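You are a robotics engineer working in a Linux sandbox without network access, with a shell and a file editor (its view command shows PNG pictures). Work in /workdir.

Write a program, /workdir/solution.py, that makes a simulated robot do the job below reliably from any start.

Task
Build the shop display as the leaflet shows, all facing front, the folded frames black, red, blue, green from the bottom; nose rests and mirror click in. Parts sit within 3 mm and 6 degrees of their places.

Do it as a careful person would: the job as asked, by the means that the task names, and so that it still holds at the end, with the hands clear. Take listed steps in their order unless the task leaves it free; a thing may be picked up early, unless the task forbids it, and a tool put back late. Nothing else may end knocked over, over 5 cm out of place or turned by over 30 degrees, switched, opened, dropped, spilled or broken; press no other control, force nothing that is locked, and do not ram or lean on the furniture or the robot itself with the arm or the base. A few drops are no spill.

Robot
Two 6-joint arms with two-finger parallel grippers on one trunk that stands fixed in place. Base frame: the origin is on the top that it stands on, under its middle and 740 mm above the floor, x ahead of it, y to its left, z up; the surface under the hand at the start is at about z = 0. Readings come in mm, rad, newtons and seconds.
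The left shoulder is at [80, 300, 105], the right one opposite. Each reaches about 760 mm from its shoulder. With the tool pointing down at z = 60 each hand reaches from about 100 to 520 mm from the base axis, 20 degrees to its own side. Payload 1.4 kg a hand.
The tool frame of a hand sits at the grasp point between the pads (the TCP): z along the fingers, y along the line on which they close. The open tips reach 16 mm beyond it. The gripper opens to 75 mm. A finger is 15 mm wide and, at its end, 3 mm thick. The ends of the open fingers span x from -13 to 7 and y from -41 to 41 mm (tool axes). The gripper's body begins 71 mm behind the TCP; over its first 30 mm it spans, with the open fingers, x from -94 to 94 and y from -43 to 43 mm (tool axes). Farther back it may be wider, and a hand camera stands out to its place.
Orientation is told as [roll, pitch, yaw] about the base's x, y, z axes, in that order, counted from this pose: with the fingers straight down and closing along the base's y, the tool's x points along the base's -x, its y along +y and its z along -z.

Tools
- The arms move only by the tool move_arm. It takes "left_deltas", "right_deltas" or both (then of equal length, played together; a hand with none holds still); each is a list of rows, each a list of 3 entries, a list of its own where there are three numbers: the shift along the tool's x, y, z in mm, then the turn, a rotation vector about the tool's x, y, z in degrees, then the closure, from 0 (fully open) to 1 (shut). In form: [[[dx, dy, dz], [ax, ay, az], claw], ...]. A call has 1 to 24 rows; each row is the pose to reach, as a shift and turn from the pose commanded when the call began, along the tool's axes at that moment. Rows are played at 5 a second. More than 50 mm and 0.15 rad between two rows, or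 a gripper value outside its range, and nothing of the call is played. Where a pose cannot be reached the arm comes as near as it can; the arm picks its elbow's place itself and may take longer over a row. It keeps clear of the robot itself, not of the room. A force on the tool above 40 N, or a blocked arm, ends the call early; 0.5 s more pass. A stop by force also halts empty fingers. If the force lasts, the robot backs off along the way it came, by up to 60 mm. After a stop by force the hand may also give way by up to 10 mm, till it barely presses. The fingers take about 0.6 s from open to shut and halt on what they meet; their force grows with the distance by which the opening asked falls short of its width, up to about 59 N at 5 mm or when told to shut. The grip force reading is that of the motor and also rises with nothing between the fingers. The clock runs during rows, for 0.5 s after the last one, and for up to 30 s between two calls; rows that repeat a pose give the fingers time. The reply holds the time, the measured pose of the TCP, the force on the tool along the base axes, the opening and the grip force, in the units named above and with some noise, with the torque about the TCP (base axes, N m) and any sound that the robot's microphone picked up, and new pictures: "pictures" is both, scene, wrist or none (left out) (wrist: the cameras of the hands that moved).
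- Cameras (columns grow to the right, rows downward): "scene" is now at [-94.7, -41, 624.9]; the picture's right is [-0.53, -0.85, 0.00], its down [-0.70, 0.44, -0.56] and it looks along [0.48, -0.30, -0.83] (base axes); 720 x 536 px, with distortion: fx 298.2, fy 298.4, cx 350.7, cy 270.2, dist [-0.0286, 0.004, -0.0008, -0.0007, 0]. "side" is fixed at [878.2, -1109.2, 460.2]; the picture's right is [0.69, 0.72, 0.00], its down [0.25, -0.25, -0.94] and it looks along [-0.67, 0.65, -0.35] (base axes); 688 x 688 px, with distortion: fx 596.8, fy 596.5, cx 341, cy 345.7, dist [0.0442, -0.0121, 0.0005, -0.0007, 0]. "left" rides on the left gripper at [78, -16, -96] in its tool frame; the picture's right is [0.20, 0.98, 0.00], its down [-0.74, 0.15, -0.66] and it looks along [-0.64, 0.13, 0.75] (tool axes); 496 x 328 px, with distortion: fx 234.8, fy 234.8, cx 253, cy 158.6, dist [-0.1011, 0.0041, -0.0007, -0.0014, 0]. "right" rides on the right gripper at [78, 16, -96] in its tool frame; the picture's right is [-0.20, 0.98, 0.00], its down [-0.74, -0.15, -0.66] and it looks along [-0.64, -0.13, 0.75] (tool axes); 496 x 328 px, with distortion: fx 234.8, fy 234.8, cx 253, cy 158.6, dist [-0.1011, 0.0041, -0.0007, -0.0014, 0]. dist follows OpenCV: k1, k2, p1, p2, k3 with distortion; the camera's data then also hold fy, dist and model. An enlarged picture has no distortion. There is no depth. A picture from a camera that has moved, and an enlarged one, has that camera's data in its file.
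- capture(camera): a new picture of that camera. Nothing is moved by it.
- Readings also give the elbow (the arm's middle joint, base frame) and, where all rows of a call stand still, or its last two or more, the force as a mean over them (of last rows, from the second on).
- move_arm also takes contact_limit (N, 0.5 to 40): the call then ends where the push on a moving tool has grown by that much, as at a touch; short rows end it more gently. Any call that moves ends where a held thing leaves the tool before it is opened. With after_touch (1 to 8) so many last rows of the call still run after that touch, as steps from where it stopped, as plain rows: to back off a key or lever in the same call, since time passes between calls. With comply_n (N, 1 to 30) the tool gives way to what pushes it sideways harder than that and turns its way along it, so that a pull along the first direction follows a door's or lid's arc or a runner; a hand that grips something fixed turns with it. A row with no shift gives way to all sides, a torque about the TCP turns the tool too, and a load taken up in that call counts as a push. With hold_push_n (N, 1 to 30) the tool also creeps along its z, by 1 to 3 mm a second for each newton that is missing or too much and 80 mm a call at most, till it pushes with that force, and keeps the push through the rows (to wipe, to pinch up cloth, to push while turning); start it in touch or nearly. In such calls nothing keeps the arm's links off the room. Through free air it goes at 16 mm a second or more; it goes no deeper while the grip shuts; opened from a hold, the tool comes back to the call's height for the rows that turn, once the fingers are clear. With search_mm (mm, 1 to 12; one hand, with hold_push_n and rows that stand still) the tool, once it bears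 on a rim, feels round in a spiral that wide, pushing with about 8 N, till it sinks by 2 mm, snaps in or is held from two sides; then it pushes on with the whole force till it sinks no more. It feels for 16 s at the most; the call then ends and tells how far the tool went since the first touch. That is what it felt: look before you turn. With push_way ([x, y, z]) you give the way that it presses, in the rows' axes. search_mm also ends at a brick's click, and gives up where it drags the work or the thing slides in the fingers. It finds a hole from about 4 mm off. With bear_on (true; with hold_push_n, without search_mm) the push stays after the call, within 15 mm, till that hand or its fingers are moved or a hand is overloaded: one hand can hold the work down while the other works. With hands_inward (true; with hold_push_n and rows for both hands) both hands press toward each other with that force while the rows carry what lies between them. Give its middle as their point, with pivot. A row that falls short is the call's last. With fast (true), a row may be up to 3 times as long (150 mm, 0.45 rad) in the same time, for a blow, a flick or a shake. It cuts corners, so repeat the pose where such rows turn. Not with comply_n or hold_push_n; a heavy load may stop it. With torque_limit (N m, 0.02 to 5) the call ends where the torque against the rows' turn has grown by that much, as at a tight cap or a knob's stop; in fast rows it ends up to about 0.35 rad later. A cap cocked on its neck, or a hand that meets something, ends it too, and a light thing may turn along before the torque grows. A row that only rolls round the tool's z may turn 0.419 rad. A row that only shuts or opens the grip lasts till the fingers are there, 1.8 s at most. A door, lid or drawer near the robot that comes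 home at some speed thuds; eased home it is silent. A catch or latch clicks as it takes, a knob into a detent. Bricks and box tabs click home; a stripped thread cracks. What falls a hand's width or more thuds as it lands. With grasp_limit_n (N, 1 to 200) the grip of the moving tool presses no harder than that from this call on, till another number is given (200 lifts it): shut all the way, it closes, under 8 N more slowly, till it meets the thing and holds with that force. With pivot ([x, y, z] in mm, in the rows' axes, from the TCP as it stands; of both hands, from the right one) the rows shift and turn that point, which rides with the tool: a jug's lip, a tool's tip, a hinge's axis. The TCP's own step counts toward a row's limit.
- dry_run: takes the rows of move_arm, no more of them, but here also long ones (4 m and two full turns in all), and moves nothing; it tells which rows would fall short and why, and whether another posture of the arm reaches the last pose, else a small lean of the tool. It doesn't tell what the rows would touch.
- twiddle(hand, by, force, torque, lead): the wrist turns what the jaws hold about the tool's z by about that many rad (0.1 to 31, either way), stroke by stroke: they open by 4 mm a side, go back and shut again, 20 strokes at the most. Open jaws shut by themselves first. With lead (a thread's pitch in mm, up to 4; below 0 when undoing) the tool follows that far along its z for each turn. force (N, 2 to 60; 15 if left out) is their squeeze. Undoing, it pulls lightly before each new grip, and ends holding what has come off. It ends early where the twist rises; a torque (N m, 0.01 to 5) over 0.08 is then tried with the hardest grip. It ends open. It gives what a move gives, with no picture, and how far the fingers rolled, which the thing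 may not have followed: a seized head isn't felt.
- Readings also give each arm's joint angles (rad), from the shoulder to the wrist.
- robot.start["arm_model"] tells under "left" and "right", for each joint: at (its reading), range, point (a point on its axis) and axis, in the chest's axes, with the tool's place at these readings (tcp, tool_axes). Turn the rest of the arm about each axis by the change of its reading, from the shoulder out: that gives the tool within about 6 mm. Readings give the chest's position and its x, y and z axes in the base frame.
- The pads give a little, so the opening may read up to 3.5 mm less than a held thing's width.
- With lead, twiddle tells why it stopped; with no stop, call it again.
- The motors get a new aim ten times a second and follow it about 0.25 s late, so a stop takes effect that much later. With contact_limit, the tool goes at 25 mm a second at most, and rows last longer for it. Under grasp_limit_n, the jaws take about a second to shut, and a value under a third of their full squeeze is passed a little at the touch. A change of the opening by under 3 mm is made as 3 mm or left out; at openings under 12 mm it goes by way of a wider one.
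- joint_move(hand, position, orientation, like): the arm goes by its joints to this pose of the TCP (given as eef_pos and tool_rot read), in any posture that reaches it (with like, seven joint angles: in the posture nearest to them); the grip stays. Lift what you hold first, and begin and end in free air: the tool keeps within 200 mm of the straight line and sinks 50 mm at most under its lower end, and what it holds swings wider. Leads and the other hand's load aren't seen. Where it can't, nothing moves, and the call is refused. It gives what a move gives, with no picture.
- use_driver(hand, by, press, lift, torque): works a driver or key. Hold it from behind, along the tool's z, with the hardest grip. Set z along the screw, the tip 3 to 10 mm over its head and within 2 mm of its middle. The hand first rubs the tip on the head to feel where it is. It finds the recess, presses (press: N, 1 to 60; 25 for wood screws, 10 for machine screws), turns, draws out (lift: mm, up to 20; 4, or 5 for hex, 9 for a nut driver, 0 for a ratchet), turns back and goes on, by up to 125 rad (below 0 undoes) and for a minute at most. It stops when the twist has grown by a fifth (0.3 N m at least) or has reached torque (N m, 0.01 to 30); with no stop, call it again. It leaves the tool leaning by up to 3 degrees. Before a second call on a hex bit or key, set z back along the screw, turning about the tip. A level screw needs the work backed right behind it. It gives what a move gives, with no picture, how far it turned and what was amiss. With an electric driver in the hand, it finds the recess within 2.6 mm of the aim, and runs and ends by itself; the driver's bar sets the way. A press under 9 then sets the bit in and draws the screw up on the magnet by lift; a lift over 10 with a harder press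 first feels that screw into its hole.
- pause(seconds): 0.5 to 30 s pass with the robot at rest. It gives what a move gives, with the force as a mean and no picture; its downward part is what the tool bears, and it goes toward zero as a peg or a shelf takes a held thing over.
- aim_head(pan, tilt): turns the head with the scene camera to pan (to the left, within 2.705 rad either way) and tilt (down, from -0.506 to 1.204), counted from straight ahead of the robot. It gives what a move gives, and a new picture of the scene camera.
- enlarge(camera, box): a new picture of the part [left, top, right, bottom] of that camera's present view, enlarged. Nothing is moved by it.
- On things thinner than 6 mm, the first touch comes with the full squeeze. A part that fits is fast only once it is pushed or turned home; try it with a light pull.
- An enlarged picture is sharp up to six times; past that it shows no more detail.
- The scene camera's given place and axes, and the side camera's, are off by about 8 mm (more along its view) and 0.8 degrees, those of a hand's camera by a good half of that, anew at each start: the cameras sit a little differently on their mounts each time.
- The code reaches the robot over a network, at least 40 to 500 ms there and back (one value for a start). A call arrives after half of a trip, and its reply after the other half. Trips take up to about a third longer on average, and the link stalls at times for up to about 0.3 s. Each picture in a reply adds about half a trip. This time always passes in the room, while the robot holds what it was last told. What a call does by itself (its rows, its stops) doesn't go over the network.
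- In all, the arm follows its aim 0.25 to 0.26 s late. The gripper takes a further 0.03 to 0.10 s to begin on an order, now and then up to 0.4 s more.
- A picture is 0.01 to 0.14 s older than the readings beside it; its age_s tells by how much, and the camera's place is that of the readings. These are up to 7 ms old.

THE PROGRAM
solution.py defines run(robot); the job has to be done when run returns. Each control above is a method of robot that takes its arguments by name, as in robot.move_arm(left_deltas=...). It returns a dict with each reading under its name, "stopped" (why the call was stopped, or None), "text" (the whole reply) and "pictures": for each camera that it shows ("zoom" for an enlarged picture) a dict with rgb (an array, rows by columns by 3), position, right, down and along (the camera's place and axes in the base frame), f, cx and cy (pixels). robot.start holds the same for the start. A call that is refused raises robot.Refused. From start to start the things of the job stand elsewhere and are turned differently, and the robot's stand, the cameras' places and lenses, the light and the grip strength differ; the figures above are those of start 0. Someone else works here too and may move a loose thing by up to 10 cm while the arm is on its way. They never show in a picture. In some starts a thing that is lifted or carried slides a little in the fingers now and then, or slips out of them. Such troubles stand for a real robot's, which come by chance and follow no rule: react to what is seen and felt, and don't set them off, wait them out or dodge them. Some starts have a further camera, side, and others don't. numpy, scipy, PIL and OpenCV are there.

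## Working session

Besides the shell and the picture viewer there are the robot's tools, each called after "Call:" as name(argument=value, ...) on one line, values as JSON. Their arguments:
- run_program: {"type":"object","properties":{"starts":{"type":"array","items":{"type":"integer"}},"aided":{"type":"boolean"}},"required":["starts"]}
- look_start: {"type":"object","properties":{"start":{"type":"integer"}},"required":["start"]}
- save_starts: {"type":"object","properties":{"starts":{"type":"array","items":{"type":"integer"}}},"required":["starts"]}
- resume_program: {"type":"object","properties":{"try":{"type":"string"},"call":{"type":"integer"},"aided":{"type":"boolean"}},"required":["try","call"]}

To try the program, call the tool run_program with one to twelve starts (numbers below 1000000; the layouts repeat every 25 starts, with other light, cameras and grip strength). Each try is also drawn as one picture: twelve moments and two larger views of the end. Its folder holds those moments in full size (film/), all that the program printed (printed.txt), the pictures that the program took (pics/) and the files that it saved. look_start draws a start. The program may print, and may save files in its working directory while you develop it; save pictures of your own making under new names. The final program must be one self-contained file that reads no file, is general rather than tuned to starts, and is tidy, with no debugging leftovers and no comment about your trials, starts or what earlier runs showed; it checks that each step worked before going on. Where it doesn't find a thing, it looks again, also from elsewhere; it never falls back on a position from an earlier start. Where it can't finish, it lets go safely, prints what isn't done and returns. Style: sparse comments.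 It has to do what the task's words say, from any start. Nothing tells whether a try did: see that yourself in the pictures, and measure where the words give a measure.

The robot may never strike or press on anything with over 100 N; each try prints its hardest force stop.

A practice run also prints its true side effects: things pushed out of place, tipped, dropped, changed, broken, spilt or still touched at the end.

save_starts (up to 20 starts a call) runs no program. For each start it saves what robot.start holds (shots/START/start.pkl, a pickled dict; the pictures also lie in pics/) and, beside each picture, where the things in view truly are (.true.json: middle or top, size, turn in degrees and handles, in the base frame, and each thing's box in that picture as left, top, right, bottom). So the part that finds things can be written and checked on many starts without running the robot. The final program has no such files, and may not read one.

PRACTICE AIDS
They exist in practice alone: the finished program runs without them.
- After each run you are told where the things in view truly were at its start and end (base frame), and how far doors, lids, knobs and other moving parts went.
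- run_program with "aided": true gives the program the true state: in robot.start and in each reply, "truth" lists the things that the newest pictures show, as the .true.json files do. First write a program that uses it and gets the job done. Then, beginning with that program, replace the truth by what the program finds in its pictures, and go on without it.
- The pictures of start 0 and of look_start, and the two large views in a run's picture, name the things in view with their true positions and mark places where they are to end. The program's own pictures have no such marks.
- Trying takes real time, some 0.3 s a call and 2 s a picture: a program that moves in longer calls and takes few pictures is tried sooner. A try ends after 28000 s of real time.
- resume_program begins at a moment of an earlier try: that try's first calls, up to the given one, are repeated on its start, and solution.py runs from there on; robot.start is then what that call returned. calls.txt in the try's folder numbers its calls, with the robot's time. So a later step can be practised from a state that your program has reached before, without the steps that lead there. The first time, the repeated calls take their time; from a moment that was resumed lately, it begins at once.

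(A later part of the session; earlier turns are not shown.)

```bash
cd /workdir && ls && wc -l src/*.py && cat build.sh && cat src/a_kin.py src/b_vision.py
```

```text
build.sh
dev.json
exp
old
pics
runs
shots
solution.py
src
start0
tmp
  133 src/a_kin.py
  514 src/b_vision.py
  138 src/c_parts.py
  323 src/d_arm.py
  230 src/e_rig.py
  447 src/f_job.py
 1785 total
#!/bin/bash
cd /workdir
cat src/[a-z]_*.py "$@" > solution.py
python -c "import ast;ast.parse(open('/workdir/solution.py').read())"
import itertools
import math
from collections import namedtuple

import numpy as np
import cv2
from scipy.spatial.transform import Rotation

DOWN = np.diag([-1.0, 1.0, -1.0])
MOVING = [0, 1, 3, 4, 5, 6]
REFERENCE = np.array([0, 0, math.pi / 2, 0, math.pi / 2, 0])


def unit(v):
    v = np.asarray(v, float)
    return v / np.linalg.norm(v)


def rot(v):
    return cv2.Rodrigues(np.asarray(v, float).reshape(3))[0]


def rotvec(R):
    return Rotation.from_matrix(R).as_rotvec()


def rx(deg):
    return rot([math.radians(deg), 0, 0])


def ry(deg):
    return rot([0, math.radians(deg), 0])


def rz(deg):
    return rot([0, 0, math.radians(deg)])


def pose(p=(0, 0, 0), R=None):
    T = np.eye(4)
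    T[:3, 3] = p
    if R is not None:
        T[:3, :3] = R
    return T


def inv(T):
    return pose(-T[:3, :3].T @ T[:3, 3], T[:3, :3].T)


def apply(T, p):
    return np.asarray(p, float) @ T[:3, :3].T + T[:3, 3]


def ortho(R):
    u, _, v = np.linalg.svd(R)
    return u @ v


def gap(A, B):
    """Shift and turn that lead from pose A to pose B, in their common frame."""
    return np.r_[B[:3, 3] - A[:3, 3], rotvec(B[:3, :3] @ A[:3, :3].T)]


def nudge(T, d):
    return pose(T[:3, 3] + d[:3], rot(d[3:]) @ T[:3, :3])


def heading(T):
    return math.degrees(math.atan2(T[1, 0] - T[0, 1], T[0, 0] + T[1, 1]))


class Chain:
    """Kinematics of one arm."""

    def __init__(self, model, chest):
        self.at = np.array(model['at'])[MOVING]
        self.low, self.high = np.array(model['range'])[MOVING].T
        self.point = np.array(model['point'])[MOVING] + chest
        self.axis = np.array([unit(model['axis'][i]) for i in MOVING])
        self.tool = pose(np.array(model['tcp']) + chest, ortho(np.array(model['tool_axes']).T))

    def links(self, q):
        """How each link has moved from where it lies at the model's own readings."""
        T, links = np.eye(4), []
        for p, a, d in zip(self.point, self.axis, q - self.at):
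            R = rot(a * d)
            T = T @ pose(p - R @ p, R)
            links.append(T)
        return np.array(links)

    def frames(self, q):
        links = self.links(q)
        turn = links[:, :3, :3]
        return links[5] @ self.tool, np.einsum('jab,jb->ja', turn, self.point) + links[:, :3, 3], np.einsum('jab,jb->ja', turn, self.axis)

    def fk(self, q):
        return self.frames(q)[0]

    def jacobian(self, q):
        T, points, axes = self.frames(q)
        return T, np.vstack([np.cross(axes, T[:3, 3] - points).T, axes.T])

    def ik(self, goal, q):
        """Joint angles nearest to the goal, and the miss in mm (a degree counts as one)."""
        weight = np.array([1, 1, 1, 57, 57, 57.0])
        q = np.array(q, float)
        for _ in range(30):
            T, J = self.jacobian(q)
            e = gap(T, goal) * weight
            J = J * weight[:, None]
            step = np.linalg.solve(J.T @ J + 20 * np.eye(6), J.T @ e)
            held = ((q <= self.low) & (step < 0)) | ((q >= self.high) & (step > 0))
            if held.any():
                J[:, held] = 0
                step = np.linalg.solve(J.T @ J + 20 * np.eye(6), J.T @ e)
            size = np.abs(step).max()
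            q = np.clip(q + step * min(1, 0.3 / max(size, 1e-9)), self.low, self.high)
            if size < 1e-5:
                break
        return q, float(np.linalg.norm(gap(self.fk(q), goal) * weight))

    def solve(self, goal):
        """Like ik, from an elbow-up posture that faces the goal."""
        wrist = apply(goal, [-44, 0, -170]) - self.point[0]
        turn = math.atan2(wrist[1], wrist[0]) * self.axis[0][2]
        q = np.array([turn, 0.4, 1.3, 1.0, 1.57, 0.0])
        T, _, axes = self.frames(q)
        q[5] = np.clip(rotvec(goal[:3, :3] @ T[:3, :3].T) @ axes[5], -2, 2)
        return self.ik(goal, q)

    def margin(self, q):
        return float(min((q - self.low).min(), (self.high - q).min()))


# ---------------------------------------------------------------- solids and scenes

class Paint:
    """Rough colour of a material on level and on upright faces."""

    def __init__(self, top, side, creases=True, edges=True):
        self.top, self.side = np.array(top, float), np.array(side, float)
        self.creases, self.edges = creases, edges


BENCH = Paint((55, 130, 95), (55, 130, 95))
WHITE = Paint((220, 218, 210), (135, 135, 125))
WALNUT = Paint((110, 72, 52), (35, 22, 15))
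BEECH = Paint((220, 170, 90), (150, 103, 40))
BRASS = Paint((195, 150, 45), (160, 120, 35), creases=False)
FINGER = Paint((48, 48, 48), (42, 42, 42), creases=False)
UNKNOWN = Paint((0, 0, 0), (0, 0, 0), edges=False)


class Solid:
    """Convex body between two outlines with equally many corners."""

    def __init__(self, a, b, paint):
        a, b = np.array(a, float), np.array(b, float)
        n = len(a)
        a1, b1 = np.roll(a, -1, 0), np.roll(b, -1, 0)
        normals = np.vstack([np.cross(b1 - a, b - a1), np.cross(a - a[0], a1 - a[0]).sum(0),
                             np.cross(b - b[0], b1 - b[0]).sum(0)])
        normals /= np.linalg.norm(normals, axis=1, keepdims=True)
        on = np.vstack([(a + b + a1 + b1) / 4, a.mean(0), b.mean(0)])
        self.corners = np.vstack([a, b])
        self.centre = self.corners.mean(0)
        normals *= np.sign(((on - self.centre) * normals).sum(1))[:, None]
        self.normals, self.offsets = normals, (normals * on).sum(1)
        self.radius = np.linalg.norm(self.corners - self.centre, axis=1).max()
        i = np.arange(n)
        self.edges = np.concatenate([np.stack(e, 1) for e in ((a, a1), (b, b1), (a, b))])
        self.sides = np.concatenate([np.c_[i, i * 0 + n], np.c_[i, i * 0 + n + 1], np.c_[i, i - 1] % n])
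        self.paint = paint


def block(x0, x1, y0, y1, z0, z1, paint, inset0=0.0, inset1=0.0):
    def ring(z, d):
        return [(x0 + d, y0 + d, z), (x1 - d, y0 + d, z), (x1 - d, y1 - d, z), (x0 + d, y1 - d, z)]
    return Solid(ring(z0, inset0), ring(z1, inset1), paint)


def prism(outline, axis, lo, hi, paint):
    return Solid(np.insert(np.array(outline, float), axis, lo, 1), np.insert(np.array(outline, float), axis, hi, 1), paint)


def rod(p, q, radius, paint, n=12, up=(0.3, 0.5, 0.8)):
    """Prism from p to q; radius may be a pair (across, along up)."""
    p, q = np.array(p, float), np.array(q, float)
    u = unit(np.cross(q - p, up))
    v = unit(np.cross(u, q - p))
    a = (np.arange(n) + 0.5) * 2 * math.pi / n
    ru, rv = np.broadcast_to(radius, 2) / math.cos(math.pi / n)
    ring = np.outer(np.cos(a) * ru, u) + np.outer(np.sin(a) * rv, v)
    return Solid(p + ring, q + ring, paint)


def tube(points, radius, paint, up=(1, 0, 0), closed=False):
    """Six-sided bar through the points; radius is a pair (across, along up)."""
    points = np.array(points, float)
    ends = np.pad(points, ((1, 1), (0, 0)), 'wrap' if closed else 'edge')
    a, rings = np.arange(6) * math.pi / 3, []
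    for p, along in zip(points, ends[2:] - ends[:-2]):
        u = unit(np.cross(along, up))
        rings.append(p + np.outer(np.sin(a) * radius[0] / 0.866, u) + np.outer(np.cos(a) * radius[1], unit(np.cross(u, along))))
    return [Solid(a, b, paint) for a, b in zip(rings, rings[1:] + rings[:closed])]


def pierced(x0, x1, y0, y1, z0, z1, holes, paint):
    """Slab with holes (x0, x1, y0, y1) whose spans along y do not overlap unless they are equal."""
    solids, y = [], y0
    for span in sorted({h[2:] for h in holes}):
        solids.append(block(x0, x1, y, span[0], z0, z1, paint))
        x = x0
        for h in sorted(h for h in holes if h[2:] == span):
            solids.append(block(x, h[0], *span, z0, z1, paint))
            x = h[1]
        solids.append(block(x, x1, *span, z0, z1, paint))
        y = span[1]
    return solids + [block(x0, x1, y, y1, z0, z1, paint)]


class Shape:
    """Union of convex solids, packed for ray casting; a simpler hull may stand in for it in collision checks."""

    def __init__(self, solids, hull=None):
        self.hull = Shape(hull) if hull else self
        most = max(len(s.normals) for s in solids)
        fill = [np.minimum(np.arange(most), len(s.normals) - 1) for s in solids]
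        self.normals = np.array([s.normals[i] for s, i in zip(solids, fill)])
        self.offsets = np.array([s.offsets[i] for s, i in zip(solids, fill)])
        self.centres = np.array([s.centre for s in solids])
        self.radii = np.array([s.radius for s in solids])
        self.top = np.array([s.paint.top for s in solids])
        self.side = np.array([s.paint.side for s in solids])
        self.creases = np.array([s.paint.creases for s in solids])
        self.known = np.array([s.paint.edges for s in solids])
        self.edges = np.concatenate([s.edges for s in solids])
        self.edge_normals = np.concatenate([s.normals[s.sides] for s in solids])
        self.edge_known = np.concatenate([np.full(len(s.edges), s.paint.edges) for s in solids])
        self.corners = np.concatenate([s.corners for s in solids])
        self.low, self.high = self.corners.min(0), self.corners.max(0)
        self.middle, self.radius = (self.low + self.high) / 2, np.linalg.norm(self.high - self.low) / 2
        points = np.concatenate([np.linspace(a, b, int(np.linalg.norm(b - a) / 6) + 2) for a, b in self.edges])
        self.points = points[np.unique(np.round(points / 2), axis=0, return_index=True)[1]]

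    def cast(self, origin, rays):
        """Distance, solid and face normal of the first hit of each unit ray."""
        depth, solid, normal = np.full(len(rays), np.inf), np.zeros(len(rays), int), np.zeros((len(rays), 3))
        with np.errstate(divide='ignore', invalid='ignore'):
            a, b = (self.low - origin) / rays, (self.high - origin) / rays
            near = np.flatnonzero(np.maximum(np.minimum(a, b).max(1), 0) <= np.maximum(a, b).min(1))
            if not len(near):
                return depth, solid, normal
            to = self.centres - origin
            along = rays[near] @ to.T
            i, s = np.nonzero(((to ** 2).sum(1) - along ** 2 < self.radii ** 2) & (along > -self.radii))
            i = near[i]
            slope = np.einsum('pmk,pk->pm', self.normals[s], rays[i])
            t = (self.offsets - self.normals @ origin)[s] / slope
        enter = np.where(slope < 0, t, -np.inf)
        face = enter.argmax(1)
        first = enter[np.arange(len(i)), face]
        hit = np.flatnonzero((first > 1) & (first <= np.where(slope >= 0, t, np.inf).min(1)))
        hit = hit[np.argsort(-first[hit])]
        depth[i[hit]], solid[i[hit]], normal[i[hit]] = first[hit], s[hit], self.normals[s[hit], face[hit]]
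        return depth, solid, normal

    def clearance(self, points, most):
        """Lower bound of the least distance from the points to the shape, negative inside."""
        points = points[((points > self.low - most) & (points < self.high + most)).all(1)]
        planes = points @ self.normals.reshape(-1, 3).T - self.offsets.ravel()
        return planes.reshape(len(points), *self.offsets.shape).max(2).min(initial=most)


def distance(these, those, most):
    """Least distance, up to most, between two lists of (shape, pose); the bench counts among those."""
    least = min([most] + [(a.hull.corners @ A[2, :3]).min() + A[2, 3] for a, A in these])
    middles = [np.array([apply(T, s.middle) for s, T in group]).reshape(-1, 3) for group in (these, those)]
    radii = [np.array([s.radius for s, _ in group]) for group in (these, those)]
    near = np.linalg.norm(middles[0][:, None] - middles[1], axis=2) < radii[0][:, None] + radii[1] + most
    for i, j in zip(*np.nonzero(near)):
        a, b, T = these[i][0].hull, those[j][0].hull, inv(those[j][1]) @ these[i][1]
        corners = apply(T, a.corners)
        if (corners.min(0) < b.high + least).all() and (corners.max(0) > b.low - least).all():
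            least = min(least, b.clearance(apply(T, a.points), most), a.clearance(apply(inv(T), b.points), most))
        if least <= 0:
            break
    return least


def spread(shift, turn):
    """Covariance of a pose from its deviations in mm and degrees."""
    return np.diag(np.r_[np.broadcast_to(shift, 3), np.radians(np.broadcast_to(turn, 3))] ** 2)


def step_of(A, B):
    """Shift and turn from pose A to pose B in A's axes."""
    D = inv(A) @ B
    return np.r_[D[:3, 3], rotvec(D[:3, :3])]


def moved(T, d):
    return T @ pose(d[:3], rot(d[3:]))


class Node:
    """A rigid thing with a pose relative to its parent."""

    def __init__(self, name, shape=None, T=None, parent=None):
        self.name, self.shape = name, shape
        self.T, self.parent = np.eye(4) if T is None else T, parent

    def world(self):
        return self.T if self.parent is None else self.parent.world() @ self.T

    def line(self):
        return [self] + (self.parent.line() if self.parent else [])

    def attach(self, parent):
        W = self.world()
        self.parent, self.T = parent, W if parent is None else inv(parent.world()) @ W

    def placed(self):
        return self.shape, self.world()

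    def sensitivity(self):
        return np.eye(6)

    def correct(self, step):
        self.T = moved(self.T, step)


def trace(bodies, origin, rays):
    """What each ray meets first: distance, body (-1 for the bench), expected colour, and what is known of it."""
    with np.errstate(divide='ignore'):
        depth = np.where(rays[:, 2] < 0, -origin[2] / rays[:, 2], 1e4) + 3
    which, colour = np.full(len(rays), -1), np.tile(BENCH.top, (len(rays), 1))
    known, creases = np.ones(len(rays), bool), np.ones(len(rays), bool)
    for k, body in enumerate(bodies):
        W, shape = body.world(), body.shape
        d, solid, normal = shape.cast(apply(inv(W), origin), rays @ W[:3, :3])
        i = np.flatnonzero(d < depth)
        s = solid[i]
        lit = np.clip(normal[i] @ W[2, :3], -0.3, 1)[:, None]
        depth[i], which[i], known[i], creases[i] = d[i], k, shape.known[s], shape.creases[s]
        colour[i] = shape.side[s] + lit * (shape.top[s] - shape.side[s])
    return depth, which, colour, known, creases


# ---------------------------------------------------------------- pictures and pose fitting

def camera_pose(picture):
    return pose(picture['position'], ortho(np.array([picture['right'], picture['down'], picture['along']]).T))


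class View:
    """A picture together with the node of the camera that took it."""

    def __init__(self, picture, camera):
        self.camera = camera
        self.rgb = picture['rgb']
        self.smooth = cv2.GaussianBlur(self.rgb.astype(np.float32), (0, 0), 0.8)
        self.size = np.array(self.rgb.shape[1::-1])
        self.f = np.array([picture['f'], picture.get('fy', picture['f'])])
        self.centre = np.array([picture['cx'], picture['cy']]) - PIXEL_MIDDLE
        self.dist = np.array(picture.get('dist', np.zeros(5)), float)

    def project(self, points):
        """Pixel positions and depths of points in the base frame."""
        p = apply(inv(self.camera.world()), points)
        z = np.maximum(p[..., 2], 1.0)
        x, y = p[..., 0] / z, p[..., 1] / z
        k1, k2, p1, p2, _ = self.dist
        r2 = np.minimum(x * x + y * y, 3.5)
        s = 1 + k1 * r2 + k2 * r2 * r2
        uv = np.stack([x * s + 2 * p1 * x * y + p2 * (r2 + 2 * x * x), y * s + p1 * (r2 + 2 * y * y) + 2 * p2 * x * y], -1)
        return uv * self.f + self.centre, p[..., 2]

    def rays(self, uv):
        goal = (uv - self.centre) / self.f
        p = goal.copy()
        k1, k2, p1, p2, _ = self.dist
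        for _ in range(12 if self.dist.any() else 0):
            x, y = p.T
            r2 = np.minimum(x * x + y * y, 3.5)
            drift = np.c_[2 * p1 * x * y + p2 * (r2 + 2 * x * x), p1 * (r2 + 2 * y * y) + 2 * p2 * x * y]
            p = (goal - drift) / (1 + k1 * r2 + k2 * r2 * r2)[:, None]
        d = np.c_[p, np.ones(len(p))] @ self.camera.world()[:3, :3].T
        return d / np.linalg.norm(d, axis=1, keepdims=True)

    def inside(self, points, margin=3):
        uv, z = self.project(points)
        return (z > 15) & (uv > margin).all(-1) & (uv < self.size - 1 - margin).all(-1)

    def read(self, uv, image=None):
        uv = uv.astype(np.float32)
        return cv2.remap(self.smooth if image is None else image, uv[..., 0], uv[..., 1], cv2.INTER_LINEAR,
                         borderMode=cv2.BORDER_REPLICATE)


PIXEL_MIDDLE = 0.5


def tone(rgb):
    return np.log(rgb + 30.0)


def hue(tones):
    """What a shadow leaves of a tone."""
    return tones - tones.mean(-1, keepdims=True)


def agreement(seen, expected):
    """From 0 to 1, how well each row of seen changes of tone matches its expected one."""
    size = np.linalg.norm(expected, axis=1, keepdims=True) + 1e-6
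    part = np.einsum('nsc,nc->ns', seen, expected) / size
    return np.clip((part - 0.04) / (0.35 * size), 0, 1) * np.clip(part / (np.linalg.norm(seen, axis=2) + 1e-6), 0, 1) ** 3


class Marks:
    """Points on the edges of one body that a view should show, with the colours expected beside them."""

    def __init__(self, view, body, bodies, spacing):
        self.view, self.body = view, body
        W, shape, eye = body.world(), body.shape, view.camera.world()[:3, 3]
        facing = np.einsum('ejk,ek->ej', shape.edge_normals, apply(inv(W), eye) - shape.edges.mean(1))
        edge = np.flatnonzero((facing.max(1) > 0) & shape.edge_known)
        ends, z = view.project(apply(W, shape.edges[edge]))
        length = np.linalg.norm(ends[:, 1] - ends[:, 0], axis=1)
        count = np.where((z.max(1) > 15) & (length > 2.5), np.clip(np.round(length / spacing), 1, 250), 0).astype(int)
        share = (np.arange(count.sum()) - np.repeat(np.cumsum(count) - count, count) + 0.5) / np.repeat(count, count)
        self.edge, self.share = np.repeat(edge, count), share
        self.keep(view.inside(apply(W, self.local())))
        points = apply(W, self.local())
        along = np.diff(shape.edges[self.edge], axis=1)[:, 0] @ W[:3, :3].T
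        self.uv, z = view.project(points)
        tangent = view.project(points + 0.1 * along / np.linalg.norm(along, axis=1, keepdims=True))[0] - self.uv
        self.normal = tangent[:, ::-1] * [1, -1] / np.maximum(np.linalg.norm(tangent, axis=1, keepdims=True), 1e-9)
        self.scale = z / view.f[0]
        n = len(points)
        rays = view.rays(np.concatenate([self.uv + k * self.normal for k in (-0.02, 0.02, -2, 2, -5, 5)]))
        depth, which, colour, known, creases = (v.reshape(6, n, *v.shape[1:]) for v in trace(bodies, eye, rays))
        own = which == bodies.index(body)
        touches = own[:2] & (np.abs(depth[:2] - np.linalg.norm(points - eye, axis=1)) < 0.6)
        sheer = np.linalg.norm(tone(colour[1]) - tone(colour[0]), axis=1)
        self.contrast = tone(colour[3]) - tone(colour[2])
        self.change = colour[3] - colour[2]
        steady = np.linalg.norm(tone(colour[2:4]) - tone(colour[:2]), axis=2).max(0) < 0.5 * sheer
        soft = own[:2].all(0) & ~creases[:2].any(0)
        self.keep(touches.any(0) & (sheer > 0.22) & steady & known.all(0) & ~soft)

    def keep(self, mask):
        for name in ('edge', 'share', 'uv', 'normal', 'scale', 'contrast', 'change'):
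            if hasattr(self, name):
                setattr(self, name, getattr(self, name)[mask])

    def local(self, shape=None):
        ends = (shape or self.body.shape).edges[self.edge]
        return ends[:, 0] + self.share[:, None] * (ends[:, 1] - ends[:, 0])

    def offsets(self, shape=None):
        """How far each mark has moved across its edge since it was laid, in pixels."""
        return ((self.view.project(apply(self.body.world(), self.local(shape)))[0] - self.uv) * self.normal).sum(1)

    def jacobian(self, free):
        points = apply(self.body.world(), self.local())
        uv = self.view.project(points)[0]
        g = np.stack([((self.view.project(points + 0.01 * e)[0] - uv) * self.normal).sum(1) / 0.01 for e in np.eye(3)], 1)
        self.pull = (g * self.scale[:, None] @ self.body.world()[:3, :3]) ** 2
        J = np.zeros((len(points), 6 * len(free)))
        for k, node in enumerate(free):
            sign = (node in self.body.line()) - (node in self.view.camera.line())
            if sign:
                W = node.world()
                J[:, 6 * k:6 * k + 6] = sign * np.c_[g @ W[:3, :3], np.cross(points - W[:3, 3], g) @ W[:3, :3]]
        return J

    def scan(self, reach):
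        """How well the picture bears out each mark at every offset, and the best-placed offset near each."""
        s = np.arange(-reach - 2, reach + 3)
        line = self.uv[:, None] + s[None, :, None] * self.normal[:, None]
        tangent = (self.normal[:, ::-1] * [1, -1])[:, None]
        profile = sum(self.view.read(line + k * tangent) for k in (-1.5, 0, 1.5)) / 3
        seen = tone(profile[:, 4:]) - tone(profile[:, :-4])
        quality, change = agreement(seen, self.contrast), profile[:, 2:] - profile[:, :-2]
        by_hue = agreement(hue(seen), hue(self.contrast)) * (np.linalg.norm(hue(self.contrast), axis=1, keepdims=True) > 0.4)
        quality = np.maximum(quality, 0.8 * by_hue)
        slope = np.linalg.norm(change, axis=2)
        before, here, after = slope[:, :-2], slope[:, 1:-1], slope[:, 2:]
        peak = (here >= before) & (here > after) & (here > 0) & ((line[:, 2:-2] > 1) & (line[:, 2:-2] < self.view.size - 2)).all(2)
        fine = np.clip(0.5 * (before - after) / np.minimum(before - 2 * here + after, -1e-6), -0.5, 0.5)
        return quality * peak, s[2:-2] + fine * peak


class Fit:
    """Moves the free nodes, within their joint uncertainty, till the edges of the shown bodies match the views."""

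    def __init__(self, views, bodies, shown, free, cov):
        self.views, self.bodies, self.shown, self.free = views, bodies, shown, free
        self.start = [node.T.copy() for node in free]
        self.before, self.cov, self.prior = cov, cov, np.linalg.inv(cov)
        self.marks, self.support, self.score = [], {}, 0.0

    def drift(self):
        return np.concatenate([step_of(T, node.T) for T, node in zip(self.start, self.free)])

    def shift(self, x):
        for k, node in enumerate(self.free):
            node.T = moved(node.T, x[6 * k:6 * k + 6])

    def undo(self):
        for T, node in zip(self.start, self.free):
            node.T = T.copy()

    def lay(self, spacing):
        marks = (Marks(v, b, self.bodies, spacing) for v in self.views for b in self.shown
                 if v.inside(apply(b.world(), b.shape.hull.points)).any())
        self.marks = [m for m in marks if len(m.edge)]
        return sum(len(m.edge) for m in self.marks) > 5

    def search(self, tries=1200):
        """Stochastic search of the whole uncertainty for the poses that most edges bear out."""
        if not self.lay(9):
            return
        rng = np.random.default_rng(len(self.marks))
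        root = np.linalg.cholesky(self.before)
        J = np.vstack([m.jacobian(self.free) for m in self.marks]) @ root
        width = np.linalg.norm(J, axis=1)
        reach = int(np.clip(3 * np.percentile(width, 90), 6, 90))
        quality = np.vstack([m.scan(reach)[0] for m in self.marks]).astype(np.float32)
        pick = rng.permutation(len(J))[:500]
        J, quality = J[pick], quality[pick]
        _, sizes, axes = np.linalg.svd(J, full_matrices=False)
        axes = axes[:int(np.clip((sizes > 0.6 * len(J) ** 0.5).sum(), 2, 12))]
        J, drift = J @ axes.T, axes @ np.linalg.solve(root, self.drift())
        size, best, blur = 1.0, np.zeros((1, len(axes))), max(np.median(width) / 4, 1.2)
        while True:
            field = quality.copy()
            for k in range(1, min(int(2.5 * blur), reach) + 1):
                near = np.float32(math.exp(-0.5 * (k / blur) ** 2))
                field[:, k:] = np.maximum(field[:, k:], near * quality[:, :-k])
                field[:, :-k] = np.maximum(field[:, :-k], near * quality[:, k:])
            for _ in range(2):
                x = best[rng.integers(len(best), size=tries)] + size * rng.standard_normal((tries, len(axes)))
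                x[:len(best)] = best
                at = np.clip(np.rint(x @ J.T).astype(np.int32) + reach, 0, 2 * reach)
                score = field[np.arange(len(J)), at].sum(1) - 0.5 * ((x + drift) ** 2).sum(1)
                best = x[np.argsort(-score)[:tries // 40]]
                size *= 0.7
            if blur <= 1.2:
                break
            blur = max(blur * 0.6, 1.2)
        self.shift(root @ axes.T @ best[0])

    def refine(self, reach=8, spacing=7):
        """Robust least squares on the nearest fitting edges."""
        self.support, self.score = {}, 0.0
        if not self.lay(spacing):
            return
        quality, where = (np.vstack(v) for v in zip(*[m.scan(reach) for m in self.marks]))
        J = np.vstack([m.jacobian(self.free) for m in self.marks])
        drift, x = self.drift(), np.zeros(J.shape[1])
        for blur in np.geomspace(reach / 2, 0.8, 9):
            miss = where - (J @ x)[:, None]
            like = quality / (1 + (miss / blur) ** 2) ** 2
            at = np.arange(len(J)), like.argmax(1)
            weight = like[at] / max(blur, 1.2) ** 2
            info = J.T @ (J * weight[:, None]) + self.prior
            x = np.linalg.solve(info, J.T @ (weight * where[at]) - self.prior @ drift)
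        self.shift(x)
        self.cov = np.linalg.inv(info)
        good = (quality[at] > 0.25) & (np.abs(where[at] - J @ x) < 1.3)
        self.score = float(like[at].sum())
        for m, met in zip(self.marks, np.split(good, np.cumsum([len(m.edge) for m in self.marks]))):
            m.good, counts = met, np.c_[np.ones(len(met)), m.pull]
            self.support[m.body] = self.support.get(m.body, 0) + np.array([met @ counts, counts.sum(0)])

    def laid(self, body):
        return self.support[body][1, 0] if body in self.support else 0

    def share(self, *bodies):
        """Share of the expected edge points of these bodies (or of all) that were found."""
        met, laid = sum((self.support.get(b, 0) for b in bodies or self.shown), np.zeros((2, 4)))[:, 0]
        return met / max(laid, 12)

    def firmness(self, body):
        """The like share among the points that pin the body along whichever of its axes is worst borne out."""
        met, laid = self.support.get(body, np.zeros((2, 4)))
        return min([self.share(body)] + list((met[1:] + 1.5) / (laid[1:] + 2)))


class Belief:
    """One covariance over the errors of the arms, the cameras and the things, narrowed by every fit."""

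    def __init__(self):
        self.cov, self.spans = np.zeros((0, 0)), {}

    def reset(self, node, cov):
        """Forgets what was known of the node's error."""
        if node not in self.spans:
            self.spans[node] = slice(len(self.cov), len(self.cov) + len(cov))
            self.cov = np.pad(self.cov, (0, len(cov)))
        self.cov[self.spans[node]] = self.cov[:, self.spans[node]] = 0
        self.loosen(node, cov)

    def loosen(self, node, cov):
        self.cov[self.spans[node], self.spans[node]] += cov

    def fade(self, node, keep, cov):
        """Lets the node's errors lose memory: so much of each is kept, the rest is drawn anew."""
        self.cov[self.spans[node]] *= keep[:, None]
        self.cov[:, self.spans[node]] *= keep
        self.loosen(node, cov * (1 - keep ** 2))

    def link(self, nodes):
        link = np.zeros((6 * len(nodes), len(self.cov)))
        for k, node in enumerate(nodes):
            link[6 * k:6 * k + 6, self.spans[node]] = node.sensitivity()
        return link

    def fit(self, views, bodies, shown):
        used = {node for end in shown + [v.camera for v in views] for node in end.line()}
        free = [node for node in self.spans if node in used]
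        link = self.link(free)
        return Fit(views, bodies, shown, free, link @ self.cov @ link.T + np.kron(np.eye(len(free)), spread(0.12, 0.05)))

    def accept(self, fit):
        drift = fit.drift()
        fit.undo()
        gain = self.cov @ self.link(fit.free).T @ fit.prior
        self.cov -= gain @ (fit.before - fit.cov) @ gain.T
        self.cov = (self.cov + self.cov.T) / 2
        step = gain @ drift
        for node, span in self.spans.items():
            node.correct(step[span])

    def doubt(self, body, other, point=(0, 0, 0)):
        """Standard deviations, along the base axes, of a point of the body relative to the other body."""
        p = apply(body.world(), point)
        nodes = [n for n in self.spans if (n in body.line()) != (n in other.line())]
        blocks = []
        for node in nodes:
            W = node.world()
            blocks.append(np.c_[W[:3, :3], np.cross(W[:3, :3].T, p - W[:3, 3]).T] * (1 if node in body.line() else -1))
        J = np.hstack(blocks) @ self.link(nodes)
        return np.sqrt(np.diag(J @ self.cov @ J.T))
```

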